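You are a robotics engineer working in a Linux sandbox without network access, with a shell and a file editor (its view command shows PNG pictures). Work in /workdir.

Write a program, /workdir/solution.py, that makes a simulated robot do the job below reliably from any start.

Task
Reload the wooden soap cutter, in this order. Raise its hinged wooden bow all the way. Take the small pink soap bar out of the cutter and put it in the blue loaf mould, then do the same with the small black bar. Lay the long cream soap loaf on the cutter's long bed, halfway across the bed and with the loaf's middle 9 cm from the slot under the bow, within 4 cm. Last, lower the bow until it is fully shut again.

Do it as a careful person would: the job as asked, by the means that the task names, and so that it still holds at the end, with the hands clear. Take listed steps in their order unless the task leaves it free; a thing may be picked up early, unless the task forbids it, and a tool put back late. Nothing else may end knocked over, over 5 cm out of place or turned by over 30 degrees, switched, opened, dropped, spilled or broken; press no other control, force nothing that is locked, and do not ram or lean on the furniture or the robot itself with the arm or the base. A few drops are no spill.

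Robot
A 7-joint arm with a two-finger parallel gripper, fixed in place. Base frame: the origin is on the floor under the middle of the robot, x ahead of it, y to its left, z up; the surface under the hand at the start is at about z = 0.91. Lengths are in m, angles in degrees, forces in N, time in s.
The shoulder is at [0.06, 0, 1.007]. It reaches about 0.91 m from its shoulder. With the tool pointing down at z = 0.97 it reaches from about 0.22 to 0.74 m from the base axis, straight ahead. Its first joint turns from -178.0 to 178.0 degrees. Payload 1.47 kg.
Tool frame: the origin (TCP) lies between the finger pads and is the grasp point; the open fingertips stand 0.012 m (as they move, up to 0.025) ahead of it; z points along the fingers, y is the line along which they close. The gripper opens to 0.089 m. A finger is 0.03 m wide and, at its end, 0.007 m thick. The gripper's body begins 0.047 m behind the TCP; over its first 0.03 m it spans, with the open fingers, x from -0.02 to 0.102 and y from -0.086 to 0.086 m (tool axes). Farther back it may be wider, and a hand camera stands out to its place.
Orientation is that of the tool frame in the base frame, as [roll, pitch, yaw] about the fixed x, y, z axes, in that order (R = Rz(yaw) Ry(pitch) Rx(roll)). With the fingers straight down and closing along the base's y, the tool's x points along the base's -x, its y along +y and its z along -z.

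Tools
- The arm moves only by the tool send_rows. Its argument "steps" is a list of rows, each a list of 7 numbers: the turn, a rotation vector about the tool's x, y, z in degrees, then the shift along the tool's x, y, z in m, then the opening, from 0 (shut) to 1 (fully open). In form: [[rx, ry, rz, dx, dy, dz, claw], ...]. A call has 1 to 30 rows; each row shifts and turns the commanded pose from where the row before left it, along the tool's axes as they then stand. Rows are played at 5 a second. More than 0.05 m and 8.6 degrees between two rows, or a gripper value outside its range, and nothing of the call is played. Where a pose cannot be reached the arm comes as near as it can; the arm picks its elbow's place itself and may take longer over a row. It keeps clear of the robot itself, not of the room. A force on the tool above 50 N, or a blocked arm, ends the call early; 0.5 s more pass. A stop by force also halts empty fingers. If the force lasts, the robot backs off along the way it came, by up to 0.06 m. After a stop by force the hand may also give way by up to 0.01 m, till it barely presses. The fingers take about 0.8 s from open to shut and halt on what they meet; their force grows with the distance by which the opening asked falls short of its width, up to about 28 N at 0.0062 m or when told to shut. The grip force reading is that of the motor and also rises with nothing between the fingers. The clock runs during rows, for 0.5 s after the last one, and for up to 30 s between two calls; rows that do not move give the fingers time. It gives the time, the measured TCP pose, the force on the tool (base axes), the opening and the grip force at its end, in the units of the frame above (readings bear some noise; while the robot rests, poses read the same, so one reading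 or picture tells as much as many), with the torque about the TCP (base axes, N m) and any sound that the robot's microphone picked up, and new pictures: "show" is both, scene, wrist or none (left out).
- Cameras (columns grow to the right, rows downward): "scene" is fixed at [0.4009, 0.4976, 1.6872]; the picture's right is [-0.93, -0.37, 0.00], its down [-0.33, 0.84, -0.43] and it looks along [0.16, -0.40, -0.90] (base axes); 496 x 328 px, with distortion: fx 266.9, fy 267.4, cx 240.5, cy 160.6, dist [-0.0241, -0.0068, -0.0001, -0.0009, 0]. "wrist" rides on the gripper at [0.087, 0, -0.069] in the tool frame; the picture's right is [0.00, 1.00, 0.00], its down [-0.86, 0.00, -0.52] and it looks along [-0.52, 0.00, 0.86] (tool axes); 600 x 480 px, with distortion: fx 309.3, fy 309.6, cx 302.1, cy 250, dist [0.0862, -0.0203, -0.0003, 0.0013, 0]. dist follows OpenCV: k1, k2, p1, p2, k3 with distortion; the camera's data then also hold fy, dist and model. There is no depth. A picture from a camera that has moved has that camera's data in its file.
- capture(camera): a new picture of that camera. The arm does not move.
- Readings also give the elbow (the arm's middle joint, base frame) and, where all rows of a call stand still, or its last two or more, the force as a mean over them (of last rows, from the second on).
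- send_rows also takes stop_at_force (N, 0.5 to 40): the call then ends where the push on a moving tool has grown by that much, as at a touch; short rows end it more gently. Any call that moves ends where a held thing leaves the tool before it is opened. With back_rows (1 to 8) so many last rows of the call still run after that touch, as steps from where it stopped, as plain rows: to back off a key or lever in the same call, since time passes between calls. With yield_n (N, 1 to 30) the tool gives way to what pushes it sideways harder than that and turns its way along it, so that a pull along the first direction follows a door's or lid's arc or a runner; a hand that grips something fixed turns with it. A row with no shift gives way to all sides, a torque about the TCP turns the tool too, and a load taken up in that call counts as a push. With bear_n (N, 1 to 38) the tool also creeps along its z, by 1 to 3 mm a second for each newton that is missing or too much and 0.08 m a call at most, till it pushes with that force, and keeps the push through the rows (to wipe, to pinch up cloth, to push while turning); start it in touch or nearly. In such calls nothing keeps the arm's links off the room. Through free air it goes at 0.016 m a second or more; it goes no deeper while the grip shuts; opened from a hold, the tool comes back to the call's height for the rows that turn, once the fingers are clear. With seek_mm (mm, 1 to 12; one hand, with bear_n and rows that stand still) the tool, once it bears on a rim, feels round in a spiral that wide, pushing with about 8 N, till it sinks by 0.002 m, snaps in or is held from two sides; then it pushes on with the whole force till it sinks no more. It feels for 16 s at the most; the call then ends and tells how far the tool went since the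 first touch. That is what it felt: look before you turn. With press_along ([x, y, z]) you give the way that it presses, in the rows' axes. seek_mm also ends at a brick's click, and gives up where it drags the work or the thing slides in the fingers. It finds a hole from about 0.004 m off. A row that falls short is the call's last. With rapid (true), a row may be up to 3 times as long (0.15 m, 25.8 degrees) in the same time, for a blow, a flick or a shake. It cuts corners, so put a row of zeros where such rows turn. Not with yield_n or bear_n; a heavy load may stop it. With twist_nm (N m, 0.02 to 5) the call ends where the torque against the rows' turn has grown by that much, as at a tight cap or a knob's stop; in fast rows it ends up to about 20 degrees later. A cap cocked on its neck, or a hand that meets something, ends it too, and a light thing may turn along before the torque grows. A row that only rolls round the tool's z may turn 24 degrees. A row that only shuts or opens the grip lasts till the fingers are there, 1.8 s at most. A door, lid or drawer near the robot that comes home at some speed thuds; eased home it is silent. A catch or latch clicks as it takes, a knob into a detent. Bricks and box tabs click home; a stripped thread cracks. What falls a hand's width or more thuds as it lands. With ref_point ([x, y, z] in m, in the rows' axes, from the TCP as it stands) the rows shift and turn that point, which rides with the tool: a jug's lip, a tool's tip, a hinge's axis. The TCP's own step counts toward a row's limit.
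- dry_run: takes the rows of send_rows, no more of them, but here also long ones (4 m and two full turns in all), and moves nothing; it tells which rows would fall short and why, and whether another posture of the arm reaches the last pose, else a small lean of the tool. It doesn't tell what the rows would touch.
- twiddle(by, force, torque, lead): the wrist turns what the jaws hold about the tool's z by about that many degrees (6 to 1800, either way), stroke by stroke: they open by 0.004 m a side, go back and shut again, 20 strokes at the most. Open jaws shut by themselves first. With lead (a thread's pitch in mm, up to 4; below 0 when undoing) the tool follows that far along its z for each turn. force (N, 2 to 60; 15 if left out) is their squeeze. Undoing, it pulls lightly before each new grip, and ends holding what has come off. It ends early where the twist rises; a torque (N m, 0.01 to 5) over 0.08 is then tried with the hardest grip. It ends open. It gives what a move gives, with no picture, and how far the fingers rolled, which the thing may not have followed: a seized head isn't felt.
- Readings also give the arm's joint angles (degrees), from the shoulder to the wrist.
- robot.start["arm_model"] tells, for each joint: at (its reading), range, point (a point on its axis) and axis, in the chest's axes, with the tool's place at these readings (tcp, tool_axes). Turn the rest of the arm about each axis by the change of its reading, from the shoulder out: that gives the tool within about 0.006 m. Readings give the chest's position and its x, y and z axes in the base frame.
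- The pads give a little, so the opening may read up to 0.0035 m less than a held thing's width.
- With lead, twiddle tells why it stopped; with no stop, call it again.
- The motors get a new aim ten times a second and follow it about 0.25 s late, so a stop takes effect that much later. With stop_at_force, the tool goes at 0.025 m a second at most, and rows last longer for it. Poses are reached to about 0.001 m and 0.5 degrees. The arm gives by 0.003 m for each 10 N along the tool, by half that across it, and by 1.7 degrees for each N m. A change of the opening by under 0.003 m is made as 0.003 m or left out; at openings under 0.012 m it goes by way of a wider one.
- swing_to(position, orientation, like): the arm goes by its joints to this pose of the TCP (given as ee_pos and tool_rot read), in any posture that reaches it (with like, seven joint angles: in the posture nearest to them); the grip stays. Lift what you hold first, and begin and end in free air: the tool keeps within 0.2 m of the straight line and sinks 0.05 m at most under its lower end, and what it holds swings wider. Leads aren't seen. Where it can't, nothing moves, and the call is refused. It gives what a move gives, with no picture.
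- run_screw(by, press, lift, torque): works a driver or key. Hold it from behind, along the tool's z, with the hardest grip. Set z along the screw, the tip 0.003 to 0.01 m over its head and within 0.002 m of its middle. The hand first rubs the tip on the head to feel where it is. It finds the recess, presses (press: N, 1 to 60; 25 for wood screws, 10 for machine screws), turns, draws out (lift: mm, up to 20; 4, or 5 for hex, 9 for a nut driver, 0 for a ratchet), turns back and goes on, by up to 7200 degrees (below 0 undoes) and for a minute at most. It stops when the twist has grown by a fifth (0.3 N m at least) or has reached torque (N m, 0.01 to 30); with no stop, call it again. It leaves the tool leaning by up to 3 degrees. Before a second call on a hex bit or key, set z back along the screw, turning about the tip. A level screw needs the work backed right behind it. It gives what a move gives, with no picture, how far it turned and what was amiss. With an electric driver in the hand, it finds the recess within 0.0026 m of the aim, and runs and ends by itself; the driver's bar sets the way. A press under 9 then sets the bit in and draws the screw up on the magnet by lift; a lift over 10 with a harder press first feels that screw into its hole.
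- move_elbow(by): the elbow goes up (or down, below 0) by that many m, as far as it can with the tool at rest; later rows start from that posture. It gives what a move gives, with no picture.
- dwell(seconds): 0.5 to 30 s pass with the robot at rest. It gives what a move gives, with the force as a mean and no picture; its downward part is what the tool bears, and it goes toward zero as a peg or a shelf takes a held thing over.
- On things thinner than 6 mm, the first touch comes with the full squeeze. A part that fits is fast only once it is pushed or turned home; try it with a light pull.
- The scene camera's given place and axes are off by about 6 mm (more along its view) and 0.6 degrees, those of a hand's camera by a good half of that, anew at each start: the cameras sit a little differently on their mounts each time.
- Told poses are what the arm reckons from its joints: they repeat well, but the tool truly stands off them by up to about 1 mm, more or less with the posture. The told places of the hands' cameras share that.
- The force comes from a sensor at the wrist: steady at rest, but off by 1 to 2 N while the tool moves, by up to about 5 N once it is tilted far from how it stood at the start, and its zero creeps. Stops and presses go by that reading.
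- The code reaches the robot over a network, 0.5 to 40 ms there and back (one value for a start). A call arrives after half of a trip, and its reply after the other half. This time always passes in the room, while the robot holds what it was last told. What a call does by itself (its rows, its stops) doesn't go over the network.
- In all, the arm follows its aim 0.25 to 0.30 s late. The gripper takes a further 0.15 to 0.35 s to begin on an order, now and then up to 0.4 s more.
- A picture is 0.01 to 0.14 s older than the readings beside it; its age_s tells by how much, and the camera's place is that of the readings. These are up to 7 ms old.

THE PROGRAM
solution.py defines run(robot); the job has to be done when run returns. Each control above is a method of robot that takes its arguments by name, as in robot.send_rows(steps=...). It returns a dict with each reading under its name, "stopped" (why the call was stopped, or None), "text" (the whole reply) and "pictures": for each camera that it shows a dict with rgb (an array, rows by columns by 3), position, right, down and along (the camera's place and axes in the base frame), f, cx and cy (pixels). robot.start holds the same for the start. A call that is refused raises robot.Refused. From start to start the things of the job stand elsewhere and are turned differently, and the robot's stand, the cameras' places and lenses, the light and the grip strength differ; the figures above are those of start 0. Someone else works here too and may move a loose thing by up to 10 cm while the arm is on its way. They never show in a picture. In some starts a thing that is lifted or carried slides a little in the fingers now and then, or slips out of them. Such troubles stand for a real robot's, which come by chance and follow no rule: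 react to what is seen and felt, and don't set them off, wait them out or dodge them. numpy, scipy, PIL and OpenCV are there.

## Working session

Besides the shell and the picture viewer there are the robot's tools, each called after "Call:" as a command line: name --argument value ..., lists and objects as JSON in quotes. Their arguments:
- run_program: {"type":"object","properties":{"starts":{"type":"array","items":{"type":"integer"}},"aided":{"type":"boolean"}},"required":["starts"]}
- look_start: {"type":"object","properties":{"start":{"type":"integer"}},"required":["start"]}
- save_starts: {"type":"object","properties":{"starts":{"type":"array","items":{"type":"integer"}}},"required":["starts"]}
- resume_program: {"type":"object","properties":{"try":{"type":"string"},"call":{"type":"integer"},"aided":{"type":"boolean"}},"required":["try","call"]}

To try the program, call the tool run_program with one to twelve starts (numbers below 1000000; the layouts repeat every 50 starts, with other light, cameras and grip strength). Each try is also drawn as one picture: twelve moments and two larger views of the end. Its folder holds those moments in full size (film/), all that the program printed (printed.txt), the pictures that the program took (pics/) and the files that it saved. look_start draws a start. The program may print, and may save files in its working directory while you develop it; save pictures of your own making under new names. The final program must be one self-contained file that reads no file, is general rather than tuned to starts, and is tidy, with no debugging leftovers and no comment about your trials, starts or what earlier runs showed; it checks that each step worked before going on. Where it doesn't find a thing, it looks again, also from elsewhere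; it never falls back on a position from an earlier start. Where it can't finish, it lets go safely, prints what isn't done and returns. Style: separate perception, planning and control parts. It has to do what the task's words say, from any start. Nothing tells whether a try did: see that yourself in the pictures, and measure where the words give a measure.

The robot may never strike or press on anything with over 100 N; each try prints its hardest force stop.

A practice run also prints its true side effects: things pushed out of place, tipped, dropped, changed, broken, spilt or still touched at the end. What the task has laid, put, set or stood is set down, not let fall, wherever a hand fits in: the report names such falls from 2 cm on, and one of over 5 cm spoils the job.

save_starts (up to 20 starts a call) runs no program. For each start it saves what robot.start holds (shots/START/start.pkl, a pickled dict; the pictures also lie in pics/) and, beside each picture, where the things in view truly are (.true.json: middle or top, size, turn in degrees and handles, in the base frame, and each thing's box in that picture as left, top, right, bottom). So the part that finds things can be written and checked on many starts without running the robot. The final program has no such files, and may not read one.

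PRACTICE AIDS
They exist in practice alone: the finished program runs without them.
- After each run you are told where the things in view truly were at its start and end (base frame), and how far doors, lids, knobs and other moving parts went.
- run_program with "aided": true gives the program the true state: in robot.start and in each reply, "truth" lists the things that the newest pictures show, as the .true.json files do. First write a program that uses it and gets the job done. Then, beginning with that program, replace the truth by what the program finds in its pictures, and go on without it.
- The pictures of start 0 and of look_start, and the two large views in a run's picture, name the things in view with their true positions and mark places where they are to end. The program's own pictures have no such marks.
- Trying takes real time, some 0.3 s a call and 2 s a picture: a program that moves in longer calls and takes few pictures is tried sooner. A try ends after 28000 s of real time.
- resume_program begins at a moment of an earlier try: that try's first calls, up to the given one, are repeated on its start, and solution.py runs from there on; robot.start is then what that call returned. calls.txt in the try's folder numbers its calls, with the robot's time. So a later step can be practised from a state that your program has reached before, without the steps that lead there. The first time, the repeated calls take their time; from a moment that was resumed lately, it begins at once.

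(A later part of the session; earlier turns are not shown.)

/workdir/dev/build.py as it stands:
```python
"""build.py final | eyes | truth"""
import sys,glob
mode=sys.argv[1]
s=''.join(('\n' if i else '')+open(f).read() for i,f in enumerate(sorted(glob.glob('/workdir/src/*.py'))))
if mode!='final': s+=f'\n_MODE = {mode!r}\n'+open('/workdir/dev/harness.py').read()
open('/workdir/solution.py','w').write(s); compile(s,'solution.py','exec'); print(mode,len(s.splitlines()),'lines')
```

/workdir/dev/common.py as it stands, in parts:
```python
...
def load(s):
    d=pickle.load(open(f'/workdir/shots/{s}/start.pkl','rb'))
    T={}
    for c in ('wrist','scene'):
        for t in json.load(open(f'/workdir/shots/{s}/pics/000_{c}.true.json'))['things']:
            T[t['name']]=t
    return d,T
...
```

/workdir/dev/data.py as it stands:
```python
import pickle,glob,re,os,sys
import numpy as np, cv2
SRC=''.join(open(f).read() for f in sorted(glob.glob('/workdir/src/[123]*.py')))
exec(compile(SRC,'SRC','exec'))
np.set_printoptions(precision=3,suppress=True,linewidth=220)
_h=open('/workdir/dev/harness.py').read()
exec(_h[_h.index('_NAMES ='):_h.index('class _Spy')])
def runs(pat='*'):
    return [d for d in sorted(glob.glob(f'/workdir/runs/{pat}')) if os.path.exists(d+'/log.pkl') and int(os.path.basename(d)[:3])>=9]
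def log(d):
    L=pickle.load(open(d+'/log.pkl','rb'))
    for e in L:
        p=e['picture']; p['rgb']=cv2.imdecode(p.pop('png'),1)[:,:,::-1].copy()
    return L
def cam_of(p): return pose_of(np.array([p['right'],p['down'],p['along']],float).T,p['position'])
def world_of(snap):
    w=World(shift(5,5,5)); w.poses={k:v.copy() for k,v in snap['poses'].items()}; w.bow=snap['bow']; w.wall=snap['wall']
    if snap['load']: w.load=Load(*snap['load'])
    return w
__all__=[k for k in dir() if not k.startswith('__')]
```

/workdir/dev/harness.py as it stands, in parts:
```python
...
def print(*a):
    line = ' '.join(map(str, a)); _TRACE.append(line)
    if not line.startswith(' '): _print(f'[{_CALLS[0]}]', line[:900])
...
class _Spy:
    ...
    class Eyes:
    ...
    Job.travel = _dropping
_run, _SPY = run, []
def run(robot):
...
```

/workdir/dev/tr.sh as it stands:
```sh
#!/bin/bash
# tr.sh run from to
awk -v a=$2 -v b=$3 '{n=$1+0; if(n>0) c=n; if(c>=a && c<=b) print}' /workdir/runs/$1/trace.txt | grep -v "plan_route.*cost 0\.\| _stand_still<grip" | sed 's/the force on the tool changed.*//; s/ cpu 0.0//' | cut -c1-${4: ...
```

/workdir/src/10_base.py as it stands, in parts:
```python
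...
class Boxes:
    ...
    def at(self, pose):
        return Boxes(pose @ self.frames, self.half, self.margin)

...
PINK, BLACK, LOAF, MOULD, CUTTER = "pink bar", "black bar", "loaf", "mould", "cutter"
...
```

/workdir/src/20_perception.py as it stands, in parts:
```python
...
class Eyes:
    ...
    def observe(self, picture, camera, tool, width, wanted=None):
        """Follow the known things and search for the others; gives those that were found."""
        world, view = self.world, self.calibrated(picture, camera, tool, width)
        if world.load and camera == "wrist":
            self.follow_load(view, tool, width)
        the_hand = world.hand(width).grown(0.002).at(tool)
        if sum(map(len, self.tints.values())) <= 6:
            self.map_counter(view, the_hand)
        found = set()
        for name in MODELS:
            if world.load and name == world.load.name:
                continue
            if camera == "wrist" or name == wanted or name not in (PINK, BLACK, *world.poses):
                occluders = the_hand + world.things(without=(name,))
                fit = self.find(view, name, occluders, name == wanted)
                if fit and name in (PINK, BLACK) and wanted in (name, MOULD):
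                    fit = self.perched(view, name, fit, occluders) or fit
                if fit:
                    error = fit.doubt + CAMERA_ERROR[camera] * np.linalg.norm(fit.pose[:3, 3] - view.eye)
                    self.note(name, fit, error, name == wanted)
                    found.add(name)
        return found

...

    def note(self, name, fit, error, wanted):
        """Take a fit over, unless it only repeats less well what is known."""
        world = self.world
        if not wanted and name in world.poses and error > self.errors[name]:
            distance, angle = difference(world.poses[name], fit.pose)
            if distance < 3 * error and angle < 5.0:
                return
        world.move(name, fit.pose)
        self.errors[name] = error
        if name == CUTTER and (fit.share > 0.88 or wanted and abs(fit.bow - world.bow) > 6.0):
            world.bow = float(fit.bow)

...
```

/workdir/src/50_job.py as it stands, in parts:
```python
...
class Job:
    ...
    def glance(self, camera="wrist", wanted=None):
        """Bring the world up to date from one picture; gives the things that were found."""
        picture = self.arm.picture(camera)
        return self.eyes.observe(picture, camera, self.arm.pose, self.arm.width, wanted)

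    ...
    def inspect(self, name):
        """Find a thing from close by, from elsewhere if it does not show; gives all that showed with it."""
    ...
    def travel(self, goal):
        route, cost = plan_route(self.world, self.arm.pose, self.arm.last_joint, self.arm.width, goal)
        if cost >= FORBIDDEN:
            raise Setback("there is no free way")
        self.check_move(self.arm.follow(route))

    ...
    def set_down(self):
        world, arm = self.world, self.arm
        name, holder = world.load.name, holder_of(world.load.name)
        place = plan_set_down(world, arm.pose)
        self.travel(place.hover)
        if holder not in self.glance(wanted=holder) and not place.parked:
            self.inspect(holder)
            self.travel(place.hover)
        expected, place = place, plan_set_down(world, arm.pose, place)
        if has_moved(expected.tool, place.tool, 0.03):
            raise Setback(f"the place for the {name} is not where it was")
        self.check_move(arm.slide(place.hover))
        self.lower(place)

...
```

```bash
cd /workdir; dev/tr.sh 023_start183 116 146 250
```

```text
    116 see wrist in inspect want loaf: loaf[2 -3 -1 -0d] bow 68.2/68.0 cpu 0.4
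    plan_pick: axis 0 cost 0.5 tilt 17 cpu 0.9
  117 t278.4 grip<pick_up<move_soap n1 p[0.0439, 0.6241, 1.0897] F[-0.2, 0.2, -0.2] w0.0671 q[76, 10, 18, 94, -10, 52, 15] e[0.07, 0.1, 1.29] mean force: [-0.31, 0.24, -0.08]
  118 t283.8 travel<approach<pick_up n24 p[0.0344, 0.6643, 1.0083] F[-0.2, 0.4, 0.0] w0.0671 q[81, 39, 30, 61, -35, 82, -98] e[0.07, 0.22, 1.21] 
    119 see wrist in approach want loaf: loaf[2 -0 -2 -0d] mould[2 -2 -1 -0d] bow 68.2/68.0 cpu 0.5
  120 t285.9 slide<reach_for<pick_up n2 p[0.0369, 0.6681, 1.0028] F[-0.3, 0.2, 0.0] w0.0671 q[81, 40, 29, 61, -35, 81, -97] e[0.07, 0.22, 1.2] 
  121 t289.5 feel_towards<reach_for<pick_up n14 p[0.0494, 0.6742, 0.9512] F[-0.2, 0.4, 0.0] w0.0671 q[78, 41, 29, 68, -36, 73, -96] e[0.08, 0.23, 1.2] 
  122 t291.4 grip<reach_for<pick_up n1 p[0.0494, 0.6739, 0.9514] F[0.9, -1.0, 1.2] w0.0519 q[78, 41, 29, 68, -36, 74, -96] e[0.08, 0.23, 1.2] mean force: [-0.17, 0.18, 0.29]
  123 t293.5 slide<pick_up<move_soap n7 p[0.0497, 0.6747, 1.0112] F[-0.4, 0.4, -4.9] w0.0519 q[81, 41, 29, 57, -35, 83, -99] e[0.07, 0.23, 1.2] 
    124 see wrist in pick_up want None: held err [ 1.  0. -1.] bow 68.2/68.0 cpu 0.3
    plan_set_down: row [ 0.  0. -0.  0.  0.  0.  0.] cost 1.5 tilt 17 z 0.9962 open 0.0560 parked False cpu 0.3
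  125 t299.2 travel<set_down<move_soap n14 p[0.2831, 0.5528, 1.0374] F[-0.1, 0.2, -4.4] w0.0519 q[65, 35, 16, 58, -24, 98, -57] e[0.13, 0.19, 1.22] 
    126 see wrist in set_down want cutter: held err [ 1. -1. -1.] bow 68.2/68.0 cpu 0.9
  127 t304.9 travel<inspect<set_down n14 p[0.3082, 0.4973, 1.2592] F[-0.1, 0.5, -5.0] w0.0519 q[49, 8, 13, 65, 5, 86, -18] e[0.11, 0.08, 1.29] 
    128 see wrist in inspect want cutter: held err [ 1. -0. -1.] bow 68.2/68.0 cpu 0.3
    129 see scene in inspect want cutter: cutter[15 13 -1 -0d] held err [ 1. -0. -1.] bow 67.8/68.0 cpu 1.2
  130 t310.0 travel<inspect<set_down n6 p[0.2951, 0.4014, 1.2983] F[-0.1, 0.2, -4.8] w0.0519 q[48, -19, 4, 94, 17, 73, -27] e[0.03, -0.03, 1.3] 
    131 see wrist in inspect want cutter: held err [ 0. -1. -1.] bow 67.8/68.0 cpu 0.5
    132 see scene in inspect want cutter: cutter[14 14 -1 0d] held err [ 0. -1. -1.] bow 67.5/68.0 cpu 1.0
  133 t316.2 travel<inspect<set_down n11 p[0.3293, 0.1899, 1.2711] F[-0.1, 0.2, 0.1] w0.0121 q[30, -50, 2, 123, 4, 67, -3] e[-0.11, -0.09, 1.23] heard: thud stopped in row 11: the held thing left the tool; the commanded pose is now the measured one
Trying again: the loaf slipped out of the fingers.
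  134 t317.6 grip<get_clear<persist n1 p[0.3292, 0.1897, 1.2712] F[-0.2, 0.4, -0.2] w0.0273 q[30, -50, 2, 123, 4, 67, -3] e[-0.11, -0.09, 1.23] mean force: [-0.08, 0.33, -0.23]
  135 t319.1 slide<get_clear<persist n5 p[0.3292, 0.1899, 1.3008] F[-0.1, 0.2, -0.6] w0.0273 q[29, -47, 2, 116, 4, 71, -3] e[-0.1, -0.09, 1.24] 
  136 t322.6 travel<inspect<is_in_place n14 p[0.2963, 0.5293, 1.2528] F[0.0, 0.4, 0.1] w0.0273 q[36, 6, 39, 75, -20, 75, 32] e[0.1, 0.07, 1.29] 
    137 see wrist in inspect want cutter: cutter[-1 -3 -0 -0d] mould[2 -2 -1 -0d] bow 68.3/68.0 cpu 1.2
  138 t328.1 travel<inspect<is_in_place n15 p[0.2877, 0.1513, 1.1352] F[0.0, 0.5, -0.1] w0.0273 q[30, -64, -1, 145, 5, 70, -12] e[-0.15, -0.12, 1.18] 
    139 see wrist in inspect want loaf: loaf[-3 -1 -0 0d] bow 68.3/68.0 cpu 0.4
    plan_pick: axis 2 cost 174.6 tilt 42 cpu 3.2
Trying again: the loaf cannot be gripped where it is.
  140 t333.6 grip<get_clear<persist n1 p[0.2878, 0.1517, 1.1355] F[0.0, 0.3, 0.0] w0.0425 q[30, -64, -1, 145, 5, 70, -12] e[-0.15, -0.12, 1.18] mean force: [-0.06, 0.41, -0.1]
  141 t335.2 slide<get_clear<persist n5 p[0.2878, 0.1516, 1.1655] F[-0.1, 0.2, -0.1] w0.0425 q[30, -61, -1, 139, 5, 73, -11] e[-0.14, -0.12, 1.19] 
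  142 t338.8 travel<inspect<is_in_place n15 p[0.2848, 0.5172, 1.2558] F[-0.4, 0.2, 0.0] w0.0425 q[32, 4, 43, 76, -19, 76, 34] e[0.09, 0.06, 1.3] 
    143 see wrist in inspect want cutter: cutter[-1 -3 -1 -0d] bow 68.2/68.0 cpu 1.3
  144 t344.3 travel<inspect<is_in_place n14 p[0.3518, 0.1853, 1.1267] F[0.2, 0.3, 0.4] w0.0425 q[17, -37, 23, 127, -11, 76, 56] e[-0.08, -0.02, 1.27] 
  145 t345.3 inspect<is_in_place<move_soap n0 p[0.352, 0.1857, 1.1268] F[0.2, 0.4, 0.0] w0.0425 q[27, -35, 16, 127, -17, 77, 61] e[-0.06, -0.04, 1.28] out of reach, approached as far as the arm can: row 1
    146 see wrist in inspect want loaf: loaf[-2 -0 -1 0d] bow 68.2/68.0 cpu 0.5
    plan_pick: axis 2 cost 174.1 tilt 42 cpu 3.0
Trying again: the loaf cannot be gripped where it is.
```

View /workdir/runs/023_start183/film.png

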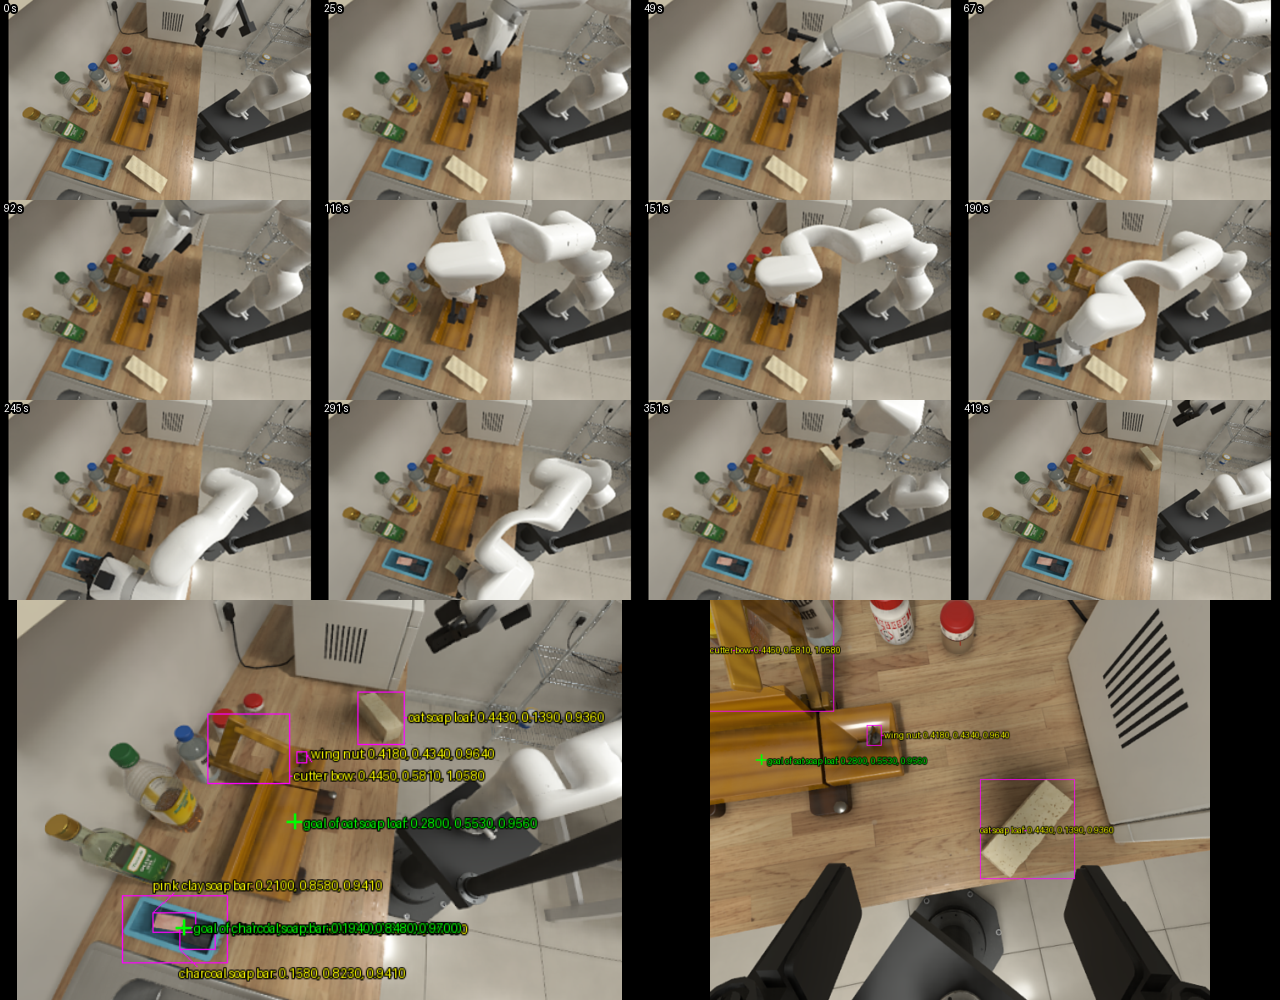

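```bash
cd /workdir; cat dev/pic.py dev/misses.py; python3 dev/pic.py 023_start183 126 128 131 137; python3 dev/misses.py '01[2-9]*' | tail -30; python3 dev/misses.py '02*' | tail -30
```

```text
"""pic.py RUN call [call...] -> view/a.png (pictures logged at those calls)"""
import sys,pickle,cv2,numpy as np
log=pickle.load(open(f'/workdir/runs/{sys.argv[1]}/log.pkl','rb'))
ims=[]
for c in map(int,sys.argv[2:]):
    e=min(log,key=lambda e:abs(e['call']-c)); im=cv2.imdecode(e['picture']['png'],1); im=cv2.resize(im,(600,480)) if im.shape[1]!=600 else im
    cv2.putText(im,str(e['call']),(5,20),0,0.7,(0,255,255),2); ims.append(im)
while len(ims)%2 and len(ims)>1: ims.append(0*ims[0])
cv2.imwrite('/workdir/view/a.png',np.vstack([np.hstack(ims[i:i+2]) for i in range(0,len(ims),2)]))
"""misses.py GLOB: wanted things not found, big errors, retries"""
import sys,glob,re
n=m=0
for f in sorted(glob.glob(f'/workdir/runs/{sys.argv[1]}/trace.txt')):
    for l in open(f):
        g=re.match(r'\s+(\d+) see (\w+) in (\w+) want ([\w ]+):(.*) bow ',l)
        if not g: continue
        n+=1; c,cam,who,want,rest=g.groups()
        bad=want!='None' and not re.search(want+r'[\[(]',rest)
        for name,x,y,z,d in re.findall(r'(\w+ ?\w*)\[(-?\d+) (-?\d+) (-?\d+) (-?\d+)d\]',rest):
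            e=max(abs(int(x)),abs(int(y)),abs(int(z)))
            if cam=='wrist' and who!='survey' and (e>(4 if name.strip()==want else 9) or abs(int(d))>5): bad=True
        h=re.search(r'held err \[([^\]]*)\]',rest)
        if h and max(abs(float(x)) for x in h.group(1).split())>4: bad=True
        if bad: m+=1; print(f.split('/')[-2],l.strip()[:200])
print(m,'of',n)
017_start26 11 see scene in inspect want mould: bow 64.9/67.6 cpu 0.3
017_start26 13 see wrist in inspect want mould: cutter[-1 2 -0 0d] loaf[-2 4 1 -0d] mould[-1 5 -0 0d] bow 64.9/67.6 cpu 1.5
017_start26 36 see wrist in inspect want pink bar: cutter[-1 2 -0 -0d] loaf[-0 2 1 1d] bow 68.0/68.0 cpu 3.5
017_start26 37 see scene in inspect want pink bar: bow 68.0/68.0 cpu 2.5
017_start26 39 see wrist in inspect want pink bar: bow 68.0/68.0 cpu 2.5
017_start26 40 see scene in inspect want pink bar: bow 68.0/68.0 cpu 2.6
017_start26 42 see wrist in inspect want pink bar: cutter[-1 2 -0 -0d] loaf[-0 2 1 1d] mould[-1 1 0 -0d] bow 68.0/68.0 cpu 3.3
017_start26 43 see scene in inspect want pink bar: bow 68.0/68.0 cpu 2.4
018_start26 7 see wrist in inspect want mould: cutter[-1 3 -0 0d] loaf[-2 5 1 0d] bow 64.3/67.6 cpu 1.3
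018_start26 8 see scene in inspect want mould: bow 64.3/67.6 cpu 0.8
018_start26 10 see wrist in inspect want mould: bow 64.3/67.6 cpu 0.8
018_start26 11 see scene in inspect want mould: bow 64.3/67.6 cpu 0.2
018_start26 13 see wrist in inspect want mould: cutter[-1 3 -0 0d] loaf[-2 5 1 0d] mould[-2 5 -0 0d] bow 64.3/67.6 cpu 1.0
018_start26 37 see wrist in inspect want pink bar: cutter[-1 2 -0 -0d] loaf[-1 2 1 0d] bow 68.0/68.0 cpu 2.6
018_start26 38 see scene in inspect want pink bar: bow 68.0/68.0 cpu 2.2
018_start26 40 see wrist in inspect want pink bar: bow 68.0/68.0 cpu 1.4
018_start26 41 see scene in inspect want pink bar: bow 68.0/68.0 cpu 2.4
018_start26 43 see wrist in inspect want pink bar: cutter[-1 2 -0 -0d] loaf[-1 2 1 0d] mould[-1 1 0 -0d] bow 68.0/68.0 cpu 2.9
018_start26 44 see scene in inspect want pink bar: bow 68.0/68.0 cpu 2.0
018_start26 52 see wrist in inspect want black bar: cutter[-1 2 -0 -0d] loaf[-1 2 1 0d] bow 68.0/68.0 cpu 2.3
019_start55 4 see wrist in inspect want cutter: black bar[-0 -0 -0 -0d] cutter[-1 -1 -0 -0d] loaf[-2 0 -0 1d] pink bar[1 -2 -3 -54d] bow 0.3/-0.0 cpu 1.4
019_start55 10 see wrist in inspect want cutter: black bar[-0 -0 -0 -0d] cutter[-1 -0 -0 0d] loaf[-0 -0 0 0d] pink bar[1 -1 -3 -54d] bow 0.3/-0.0 cpu 1.0
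019_start55 77 see wrist in pick_up want None: cutter[-3 -0 -0 0d] held err [-1. -0. -5.] bow 68.3/68.0 cpu 0.3
019_start71 4 see wrist in inspect want cutter: black bar[-1 -1 -1 -0d] cutter[-2 -1 -0 -0d] loaf[3 -1 0 0d] pink bar[-1 -4 -4 -53d] bow 0.7/-0.0 cpu 1.2
019_start71 11 see wrist in inspect want cutter: black bar[-1 -1 -1 0d] cutter[-2 -1 -0 -0d] loaf[-1 -1 -0 0d] pink bar[-1 -3 -4 -53d] bow 0.9/-0.0 cpu 1.4
019_start76 75 see wrist in set_down want mould: mould[4 7 -0 0d] held err [-1.  0.  2.] bow 66.6/66.8 cpu 0.5
019_start76 102 see wrist in set_down want mould: pink bar[-1 -0 0 -0d] held err [-1. -1. -2.] bow 66.6/66.8 cpu 0.5
019_start83 69 see wrist in set_down want mould: held err [ 1. -0. -1.] bow 68.0/68.0 cpu 0.4
019_start83 112 see wrist in set_down want cutter: cutter[5 -1 -1 0d] held err [0. 0. 1.] bow 68.2/68.0 cpu 0.9
55 of 1981
021_start129 10 see wrist in inspect want cutter: black bar[2 0 -1 1d] cutter[2 1 -0 0d] mould[2 1 -0 -0d] pink bar[3 -2 -3 53d] bow -0.1/-0.0 cpu 1.3
021_start129 103 see wrist in set_down want mould: held err [-1. -1. -0.] bow 66.3/66.4 cpu 0.3
021_start129 121 see wrist in set_down want mould: held err [-0.  1. -1.] bow 66.3/66.4 cpu 0.4
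021_start129 140 see wrist in set_down want mould: held err [-0.  1. -1.] bow 66.3/66.4 cpu 0.5
021_start129 160 see wrist in set_down want mould: held err [ 1. -1. -1.] bow 66.3/66.4 cpu 0.3
021_start129 180 see wrist in set_down want mould: held err [-1.  1. -2.] bow 66.3/66.4 cpu 0.3
021_start129 198 see wrist in set_down want mould: held err [ 0. -1. -1.] bow 66.3/66.4 cpu 0.3
021_start129 217 see wrist in set_down want mould: held err [ 1. -1. -1.] bow 66.3/66.4 cpu 0.4
021_start129 236 see wrist in set_down want mould: held err [ 1. -1. -1.] bow 66.3/66.4 cpu 0.3
021_start129 255 see wrist in set_down want mould: held err [ 0. -0. -2.] bow 66.3/66.4 cpu 0.4
021_start129 275 see wrist in set_down want mould: held err [ 0. -1. -1.] bow 66.3/66.4 cpu 0.3
021_start129 286 see wrist in inspect want black bar: bow 66.3/66.4 cpu 2.5
021_start129 287 see scene in inspect want black bar: bow 66.3/66.4 cpu 2.8
021_start129 300 see wrist in set_down want mould: held err [-1.  1. -1.] bow 66.3/66.4 cpu 0.5
021_start129 320 see wrist in set_down want mould: held err [ 0.  0. -1.] bow 66.3/66.4 cpu 0.2
021_start129 358 see wrist in set_down want mould: held err [ 1. -1. -1.] bow 66.3/66.4 cpu 0.3
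021_start129 378 see wrist in set_down want mould: held err [-0.  1. -1.] bow 66.3/66.4 cpu 0.3
022_start129 29 see wrist in inspect want pink bar: black bar[2 -0 -1 0d] cutter[3 0 -0 0d] bow 68.0/68.0 cpu 2.2
022_start129 36 see wrist in approach want pink bar: mould[-0 -1 0 0d] pink bar[-9 -4 4 0d] bow 68.0/68.0 cpu 2.7
023_start154 4 see wrist in inspect want cutter: black bar[0 1 1 0d] cutter[0 1 0 0d] loaf[-1 3 0 1d] pink bar[0 -1 -2 -53d] bow 0.2/-0.0 cpu 1.1
023_start154 11 see wrist in inspect want cutter: black bar[0 1 1 0d] cutter[0 1 0 0d] loaf[0 1 0 0d] pink bar[0 -1 -2 -54d] bow 0.1/-0.0 cpu 1.2
023_start154 14 see wrist in approach want cutter: black bar[1 1 2 0d] cutter[1 0 1 -0d] pink bar[3 4 -2 -54d] bow 0.1/-0.0 cpu 0.7
023_start154 23 see wrist in approach want cutter: black bar[-0 1 2 1d] cutter[0 1 1 0d] pink bar[2 5 -1 -54d] bow 24.0/23.8 cpu 0.6
023_start179 100 see wrist in approach want loaf: bow 67.4/67.6 cpu 0.8
023_start183 72 see wrist in set_down want mould: held err [ 1. -1. -2.] bow 68.2/68.0 cpu 0.5
023_start183 95 see wrist in set_down want mould: mould[6 5 -1 -0d] pink bar[6 4 1 0d] held err [ 2.  1. -1.] bow 68.2/68.0 cpu 0.6
023_start183 126 see wrist in set_down want cutter: held err [ 1. -1. -1.] bow 68.2/68.0 cpu 0.9
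023_start183 128 see wrist in inspect want cutter: held err [ 1. -0. -1.] bow 68.2/68.0 cpu 0.3
023_start183 131 see wrist in inspect want cutter: held err [ 0. -1. -1.] bow 67.8/68.0 cpu 0.5
64 of 1353
```

View /workdir/view/a.png

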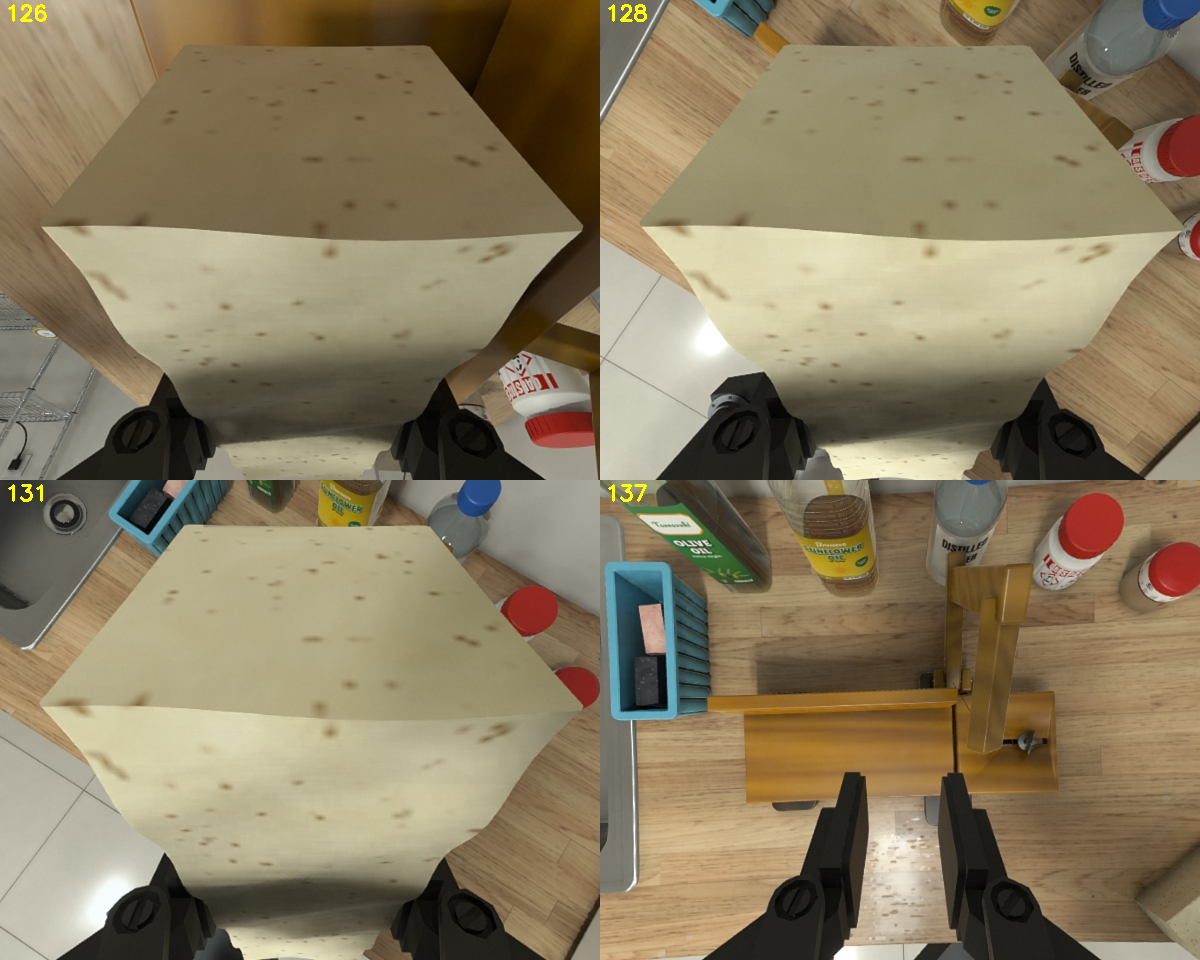

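```bash
cd /workdir; grep -h "TRUTH moved" runs/0[12]*/trace.txt | awk '{print $3,$4,$5}' | sort | uniq -c; cat dev/hover.py; dev/tr.sh 023_start183 90 110 220
```

```text
     17 charcoal soap bar
     13 oat soap loaf
      1 pink clay soap
      1 silicone loaf mould
import glob,pickle
from data import *
R={}
for f in sorted(glob.glob('/workdir/runs/01[2-9]*/log.pkl')+glob.glob('/workdir/runs/02*/log.pkl')):
    for e in pickle.load(open(f,'rb')):
        n=e['wanted']
        if e['who'] in('set_down','approach') and n in e['found'] and n in e['before']['poses']:
            q=_true_pose(n,e['truth'],e['after']['poses'][n])
            if q is None: continue
            a,b=(np.linalg.norm((e[k]['poses'][n]-q)[:2,3])*1000 for k in('before','after'))
            R.setdefault((e['who'],n),[]).append((a,b,f.split('/')[3],e['call']))
for k,v in R.items():
    a=np.array([x[:2] for x in v]); print(k,len(v),'before',np.percentile(a[:,0],[50,90,99,100]),'after',np.percentile(a[:,1],[50,90,99,100]))
    print('    ',[(round(x[0]),round(x[1]),x[2],x[3]) for x in v if x[1]>3.5 or (x[0]>4 and k[1]!=CUTTER)])
  90 t209.0 feel_towards<reach_for<pick_up n14 p[0.2685, 0.5576, 1.0047] F[-0.4, 0.1, -0.3] w0.0402 q[38, 22, 32, 89, 5, 66, -70] e[0.16, 0.11, 1.26] 
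  91 t210.3 grip<reach_for<pick_up n1 p[0.2687, 0.5575, 1.0047] F[-0.4, -0.4, 0.1] w0.025 q[38, 22, 32, 89, 5, 66, -70] e[0.16, 0.11, 1.26] mean force: [-0.32, -0.18, -0.09]
  92 t212.4 slide<pick_up<move_soap n8 p[0.2687, 0.5569, 1.0647] F[-0.4, 0.4, -0.9] w0.025 q[38, 21, 32, 80, 5, 76, -68] e[0.16, 0.11, 1.26] 
    93 see wrist in pick_up want None: held err [ 1. -1. -2.] bow 68.2/68.0 cpu 0.4
    plan_set_down: row [ 7.     -0.0037 -0.042  -5.5212 -7.6743  4.1033  0.0181] cost 20.5 tilt 65 z 0.9917 open 0.0290 parked False cpu 0.6
  94 t219.6 travel<set_down<move_soap n22 p[0.1485, 0.808, 1.0735] F[0.0, 0.6, -1.1] w0.025 q[82, 52, 28, 51, -88, 63, -89] e[0.07, 0.26, 1.15] 
    95 see wrist in set_down want mould: mould[6 5 -1 -0d] pink bar[6 4 1 0d] held err [ 2.  1. -1.] bow 68.2/68.0 cpu 0.6
    plan_set_down: row [ 7.     -0.004  -0.042  -5.0771 -2.4304  4.3031  0.0171] cost 14.8 tilt 68 z 0.9957 open 0.0290 parked False cpu 0.2
  96 t222.1 slide<set_down<move_soap n2 p[0.1509, 0.8104, 1.0772] F[0.0, 0.5, -1.5] w0.025 q[82, 51, 27, 52, -90, 61, -88] e[0.07, 0.26, 1.15] 
  97 t225.0 feel_towards<lower<set_down n21 p[0.1512, 0.8103, 1.0294] F[0.2, 0.6, 0.2] w0.025 q[82, 52, 24, 57, -93, 59, -81] e[0.08, 0.26, 1.15] stopped in row 10: 
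Trying again: the black bar met something on its way down.
  98 t227.0 slide<get_clear<persist n7 p[0.1507, 0.8103, 1.0701] F[0.0, 0.5, -1.3] w0.025 q[82, 51, 25, 53, -90, 60, -86] e[0.07, 0.26, 1.16] 
    plan_set_down: row [ 7.     -0.0045 -0.042  -3.6721 -2.4061  4.3453  0.0144] cost 17.9 tilt 68 z 0.9930 open 0.0290 parked False cpu 0.5
    plan_route: rows 17 cost 1.8 cpu 0.5
  99 t231.9 travel<set_down<move_soap n17 p[0.1507, 0.8104, 1.0776] F[-0.2, 0.3, -1.3] w0.025 q[81, 50, 26, 54, -90, 59, -87] e[0.08, 0.25, 1.16] 
    100 see wrist in set_down want mould: mould[4 2 -0 -0d] pink bar[3 2 2 0d] held err [ 2.  1. -1.] bow 68.2/68.0 cpu 0.7
    plan_set_down: row [ 7.     -0.0048 -0.042  -3.6861 -2.0685  4.5044  0.014 ] cost 17.7 tilt 69 z 0.9943 open 0.0290 parked False cpu 0.3
  101 t234.6 slide<set_down<move_soap n2 p[0.1482, 0.8077, 1.0793] F[0.4, 0.6, -0.9] w0.025 q[81, 48, 25, 57, -91, 59, -85] e[0.08, 0.25, 1.17] 
  102 t237.6 feel_towards<lower<set_down n21 p[0.1482, 0.8077, 1.0307] F[0.3, 0.8, 0.1] w0.025 q[82, 50, 22, 61, -94, 57, -78] e[0.08, 0.26, 1.16] stopped in row 11: 
Trying again: the black bar met something on its way down.
  103 t239.3 slide<get_clear<persist n6 p[0.1469, 0.8082, 1.0696] F[0.3, 0.6, -1.3] w0.025 q[82, 49, 24, 57, -91, 58, -84] e[0.08, 0.25, 1.16] 
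    plan_set_down: row [ 7.     -0.0041 -0.042  -3.3764 -1.5711  2.9254  0.0137] cost 21.2 tilt 69 z 0.9934 open 0.0290 parked False cpu 0.6
    plan_route: rows 20 cost 2.1 cpu 0.7
  104 t245.3 travel<set_down<move_soap n20 p[0.1477, 0.8075, 1.0789] F[0.2, 0.6, -1.1] w0.025 q[81, 49, 25, 57, -92, 60, -86] e[0.08, 0.25, 1.17] 
    105 see wrist in set_down want mould: mould[2 1 -0 -0d] pink bar[1 0 2 0d] held err [ 2.  1. -1.] bow 68.2/68.0 cpu 0.7
    plan_set_down: row [ 7.     -0.0043 -0.042  -3.4007 -1.5711  3.0579  0.0144] cost 21.8 tilt 70 z 0.9940 open 0.0290 parked False cpu 0.3
  106 t248.0 slide<set_down<move_soap n2 p[0.1459, 0.8057, 1.0793] F[0.1, 0.4, -1.2] w0.025 q[81, 48, 25, 58, -92, 59, -84] e[0.08, 0.25, 1.17] 
  107 t253.2 feel_towards<lower<set_down n21 p[0.1453, 0.8047, 0.9928] F[0.4, 0.5, -1.4] w0.025 q[82, 51, 22, 64, -97, 57, -75] e[0.08, 0.26, 1.15] 
  108 t254.3 grip<lower<set_down n1 p[0.1454, 0.8047, 0.9931] F[0.3, 0.6, -0.7] w0.0293 q[82, 51, 22, 63, -97, 57, -75] e[0.08, 0.26, 1.15] mean force: [0.13, 0.53, -0.95]
  109 t257.3 slide<lower<set_down n12 p[0.1459, 0.8049, 1.0792] F[0.3, 0.5, -0.5] w0.0293 q[82, 48, 24, 58, -91, 59, -85] e[0.07, 0.25, 1.17] 
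    plan_route: rows 31 cost 1.7 cpu 0.6
  110 t261.6 travel<inspect<is_in_place n16 p[0.139, 0.5603, 1.0796] F[0.2, 0.5, 0.0] w0.0293 q[65, -9, 20, 125, -43, 26, -39] e[0.05, 0.01, 1.3] 
```

```bash
cd /workdir; python3 - <<'EOF'
p='src/50_job.py'; s=open(p).read()
old="""        if holder not in self.glance(wanted=holder) and not place.parked:
            self.inspect(holder)
            self.travel(place.hover)
"""
new="""        if holder not in self.glance(wanted=holder) and not place.parked:
            if name == LOAF:  # it fills the hand camera's view wherever the hand goes
                self.glance("scene", holder)
            else:
                self.inspect(holder)
                self.travel(place.hover)
"""
assert old in s; s=s.replace(old,new); open(p,'w').write(s)
p='src/20_perception.py'; s=open(p).read()
old="self.note(name, fit, error, name == wanted)"
new='self.note(name, fit, error, name == wanted and camera == "wrist")'
assert old in s; s=s.replace(old,new)
old="""    def note(self, name, fit, error, wanted):
        \"\"\"Take a fit over, unless it only repeats less well what is known.\"\"\"
        world = self.world
        if not wanted and name in"""
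new="""    def note(self, name, fit, error, aimed):
        \"\"\"Take a fit over, unless it only repeats less well what is known and no close look was aimed at.\"\"\"
        world = self.world
        if not aimed and name in"""
assert old in s; s=s.replace(old,new)
old="fit.share > 0.88 or wanted and abs"
assert old in s; s=s.replace(old,"fit.share > 0.88 or aimed and abs")
s=s.replace("""Take a fit over, unless it only repeats less well what is known and no close look was aimed at.""","""Take over a fit that was aimed at, and any other unless it repeats less well what is known.""")
open(p,'w').write(s)
EOF
awk 'length>110{print FILENAME": "FNR": "length}' src/*.py; python3 dev/build.py eyes; sed -n 108,118p runs/023_start183/calls.txt
```

```text
eyes 1745 lines
108 254.3 s send_rows
109 257.3 s send_rows
110 261.6 s send_rows
111 265.2 s send_rows
112 265.9 s send_rows
113 269.9 s send_rows
114 270.6 s send_rows
115 275.0 s send_rows
116 275.7 s send_rows
117 278.4 s send_rows
118 283.8 s send_rows
```

Call:
run_program --starts '[183,233]' --aided true

```text
start 183: the program ran to its end; ended at 431 s after 192 calls; force stops 0; side effects: none; picture: runs/024_start183/film.png
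truly, at the start (base frame, m): cutter bow middle [0.355, 0.492, 1.029], turned to -0.0 degrees (shut 0.0, open 68.0); pink clay soap bar middle [0.305, 0.521, 0.985], turned -135.0 degrees; silicone loaf mould middle [0.194, 0.849, 0.945], turned 44.0 degrees; charcoal soap bar middle [0.248, 0.578, 0.985], turned -135.0 degrees; oat soap loaf middle [0.049, 0.675, 0.939], turned -154.0 degrees; soap cutter bed top [0.305, 0.521, 0.956], turned -45.0 degrees; wing nut middle [0.419, 0.434, 0.964], turned to 0.0 degrees (shut 0.0, open 360.0); wooden soap cutter middle [0.3, 0.54, 0.968], turned -45.0 degrees
truly, at the end (base frame, m): cutter bow middle [0.355, 0.492, 1.029], turned to -0.0 degrees (shut 0.0, open 68.0); pink clay soap bar middle [0.205, 0.86, 0.941], turned 137.0 degrees; silicone loaf mould middle [0.194, 0.849, 0.945], turned 44.0 degrees; charcoal soap bar middle [0.164, 0.817, 0.941], turned -46.0 degrees; oat soap loaf middle [0.286, 0.555, 0.985], turned -45.0 degrees; wooden soap cutter middle [0.301, 0.54, 0.968], turned -45.0 degrees; wing nut middle [0.418, 0.434, 0.964], turned to 0.0 degrees (shut 0.0, open 360.0); lid middle [0.438, 0.764, 1.177], turned -45.0 degrees; distilled water bottle cap middle [0.54, 0.668, 1.075], turned -45.0 degrees; sunflower oil bottle middle [0.438, 0.764, 1.046], turned -45.0 degrees; lid middle [0.339, 0.863, 1.191], turned -45.0 degrees; distilled water bottle middle [0.54, 0.668, 0.995], turned -45.0 degrees; caustic soda tub cap middle [0.629, 0.559, 0.99], turned -45.0 degrees; olive oil bottle middle [0.339, 0.863, 1.054], turned -45.0 degrees
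truly, parts that move: cutter bow turns from 0 (shut) to 68 (open) degrees: -0 at the start, -0 to 68 on the way, -0 at the end; wing nut turns from 0 (shut) to 360 (open) degrees: 0 at the start, 0 to 0 on the way, 0 at the end; dial turns from 0 (shut) to 355 (open) degrees: 0 at the start, 0 to 0 on the way, 0 at the end; tap lever turns from 0 (shut) to 40 (open) degrees: -0 at the start, -0 to -0 on the way, -0 at the end
[54] Trying again: the pink bar slipped out of the fingers.
[91] Trying again: the black bar slipped out of the fingers.
[128] Trying again: the loaf slipped out of the fingers.
[192] The cutter is reloaded.

start 233: the program ran to its end; ended at 325 s after 145 calls; force stops 0; side effects: none; picture: runs/024_start233/film.png
truly, at the start (base frame, m): cutter bow middle [0.355, 0.492, 1.029], turned to -0.0 degrees (shut 0.0, open 68.0); pink clay soap bar middle [0.305, 0.521, 0.985], turned -135.0 degrees; silicone loaf mould middle [0.194, 0.849, 0.945], turned 44.0 degrees; charcoal soap bar middle [0.248, 0.578, 0.985], turned -135.0 degrees; oat soap loaf middle [0.049, 0.675, 0.939], turned -154.0 degrees; soap cutter bed top [0.305, 0.521, 0.956], turned -45.0 degrees
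truly, at the end (base frame, m): cutter bow middle [0.355, 0.492, 1.029], turned to -0.0 degrees (shut 0.0, open 68.0); pink clay soap bar middle [0.206, 0.858, 0.941], turned 138.0 degrees; silicone loaf mould middle [0.193, 0.847, 0.945], turned 44.0 degrees; charcoal soap bar middle [0.162, 0.816, 0.941], turned 134.0 degrees; oat soap loaf middle [0.287, 0.554, 0.985], turned 135.0 degrees; wooden soap cutter middle [0.3, 0.54, 0.968], turned -45.0 degrees; wing nut middle [0.418, 0.434, 0.964], turned to 0.0 degrees (shut 0.0, open 360.0); lid middle [0.438, 0.764, 1.177], turned -45.0 degrees; sunflower oil bottle middle [0.438, 0.764, 1.046], turned -45.0 degrees; lid middle [0.339, 0.863, 1.191], turned -45.0 degrees; distilled water bottle middle [0.54, 0.668, 0.995], turned -45.0 degrees; caustic soda tub cap middle [0.629, 0.559, 0.99], turned -45.0 degrees; olive oil bottle middle [0.339, 0.863, 1.054], turned -45.0 degrees
truly, parts that move: cutter bow turns from 0 (shut) to 68 (open) degrees: -0 at the start, -0 to 68 on the way, -0 at the end; wing nut turns from 0 (shut) to 360 (open) degrees: 0 at the start, 0 to 0 on the way, 0 at the end; tap lever turns from 0 (shut) to 40 (open) degrees: -0 at the start, -0 to -0 on the way, -0 at the end; tap spout turns from 0 (shut) to 60 (open) degrees: 0 at the start, 0 to 0 on the way, 0 at the end; dial turns from 0 (shut) to 355 (open) degrees: 0 at the start, 0 to 0 on the way, 0 at the end
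[145] The cutter is reloaded.
```

```bash
cd /workdir; grep -h "scene in set_down" runs/024*/trace.txt; grep -B3 -A1 "slipped out" runs/024_start183/trace.txt | cut -c1-220; python3 dev/misses.py '024*'
```

```text
  52 t117.7 feel_towards<reach_for<pick_up n14 p[0.2874, 0.5394, 1.0227] F[-0.2, 0.2, 0.3] w0.0406 q[53, 32, 30, 68, -27, 93, -54] e[0.15, 0.17, 1.23] 
  53 t119.0 grip<reach_for<pick_up n1 p[0.2874, 0.5393, 1.023] F[-0.4, 0.3, 0.6] w0.025 q[53, 32, 30, 68, -27, 93, -54] e[0.15, 0.17, 1.23] mean force: [-0.25, 0.22, 0.37]
  54 t120.6 slide<pick_up<move_soap n8 p[0.2879, 0.5392, 1.068] F[0.2, 0.3, 0.0] w0.0 q[56, 34, 29, 57, -28, 102, -56] e[0.15, 0.18, 1.23] stopped in row 6: the held thing left the tool; the commanded pose is now the mea
Trying again: the pink bar slipped out of the fingers.
  55 t121.7 grip<get_clear<persist n1 p[0.288, 0.539, 1.0683] F[-0.2, 0.2, 0.5] w0.0148 q[56, 34, 29, 57, -28, 102, -56] e[0.15, 0.18, 1.23] mean force: [-0.09, 0.15, 0.26]
--
  89 t206.3 feel_towards<reach_for<pick_up n14 p[0.2366, 0.565, 1.0194] F[-0.1, 0.6, -0.2] w0.0671 q[47, 1, 30, 123, -82, 28, 101] e[0.08, 0.06, 1.3] 
  90 t208.2 grip<reach_for<pick_up n1 p[0.2366, 0.5649, 1.0192] F[-0.2, 0.4, -0.1] w0.0523 q[47, 1, 30, 123, -82, 28, 101] e[0.08, 0.06, 1.3] mean force: [-0.08, 0.44, -0.23]
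  91 t210.0 slide<pick_up<move_soap n8 p[0.2371, 0.5652, 1.0799] F[-0.3, 0.3, -0.5] w0.0371 q[47, -4, 30, 121, -66, 28, 85] e[0.06, 0.04, 1.3] stopped in row 8: the held thing left the tool; the commanded pose is now the
Trying again: the black bar slipped out of the fingers.
  92 t211.3 grip<get_clear<persist n1 p[0.2371, 0.5652, 1.0797] F[0.0, 0.6, -0.5] w0.0519 q[47, -4, 30, 121, -66, 28, 85] e[0.06, 0.04, 1.3] mean force: [0.01, 0.54, -0.45]
--
    plan_set_down: row [ 0.  0. -0.  0.  0.  0.  0.] cost 1.4 tilt 16 z 1.0013 open 0.0560 parked False cpu 0.3
    plan_route: rows 14 cost 0.6 cpu 0.7
  128 t299.6 travel<set_down<move_soap n14 p[0.1637, 0.5966, 1.0545] F[-0.4, 0.1, 0.1] w0.0 q[68, 30, 29, 66, -29, 90, -79] e[0.11, 0.18, 1.24] stopped in row 7: the held thing left the tool; the commanded pose is now th
Trying again: the loaf slipped out of the fingers.
  129 t300.9 grip<get_clear<persist n1 p[0.1638, 0.5965, 1.0546] F[-0.3, 0.2, 0.1] w0.0148 q[68, 30, 29, 66, -29, 90, -79] e[0.11, 0.18, 1.24] mean force: [-0.22, 0.09, 0.2]
024_start183 70 see wrist in set_down want mould: held err [-0. -1. -2.] bow 68.2/68.0 cpu 0.4
024_start183 132 see wrist in inspect want cutter: cutter[1 -4 -1 -0d] loaf[-33 -8 -28 4d] bow 68.2/68.0 cpu 1.7
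024_start183 134 see wrist in inspect want loaf: loaf[1 -2 -2 6d] bow 68.2/68.0 cpu 0.8
024_start183 137 see wrist in approach want loaf: loaf[1 0 -2 7d] bow 68.2/68.0 cpu 0.5
024_start233 56 see wrist in set_down want mould: held err [-0. -0. -1.] bow 67.9/68.0 cpu 0.5
5 of 84
```

```bash
cd /workdir; python3 - <<'EOF'
p='dev/harness.py'; s=open(p).read()
s=s.replace("_run, _SPY = run, []","""if _MODE == 'blind':
    _find = Eyes.find
    def _blind(self, view, name, occluders, wanted):
        if name == CUTTER and self.world.load and self.world.load.name == LOAF and view.tint.shape[1] == 600: return None
        return _find(self, view, name, occluders, wanted)
    Eyes.find = _blind
_run, _SPY = run, []""")
open(p,'w').write(s)
EOF
cat > dev/check.py <<'EOF'
"""check.py GLOB: outcome of each run from the program's prints"""
import sys,glob
for d in sorted(glob.glob(f'/workdir/runs/{sys.argv[1]}')):
    print(d.split('/')[-1],' '.join(l.strip() for l in open(d+'/printed.txt'))[:400])
EOF
python3 dev/build.py blind
```

```text
blind 1751 lines
```

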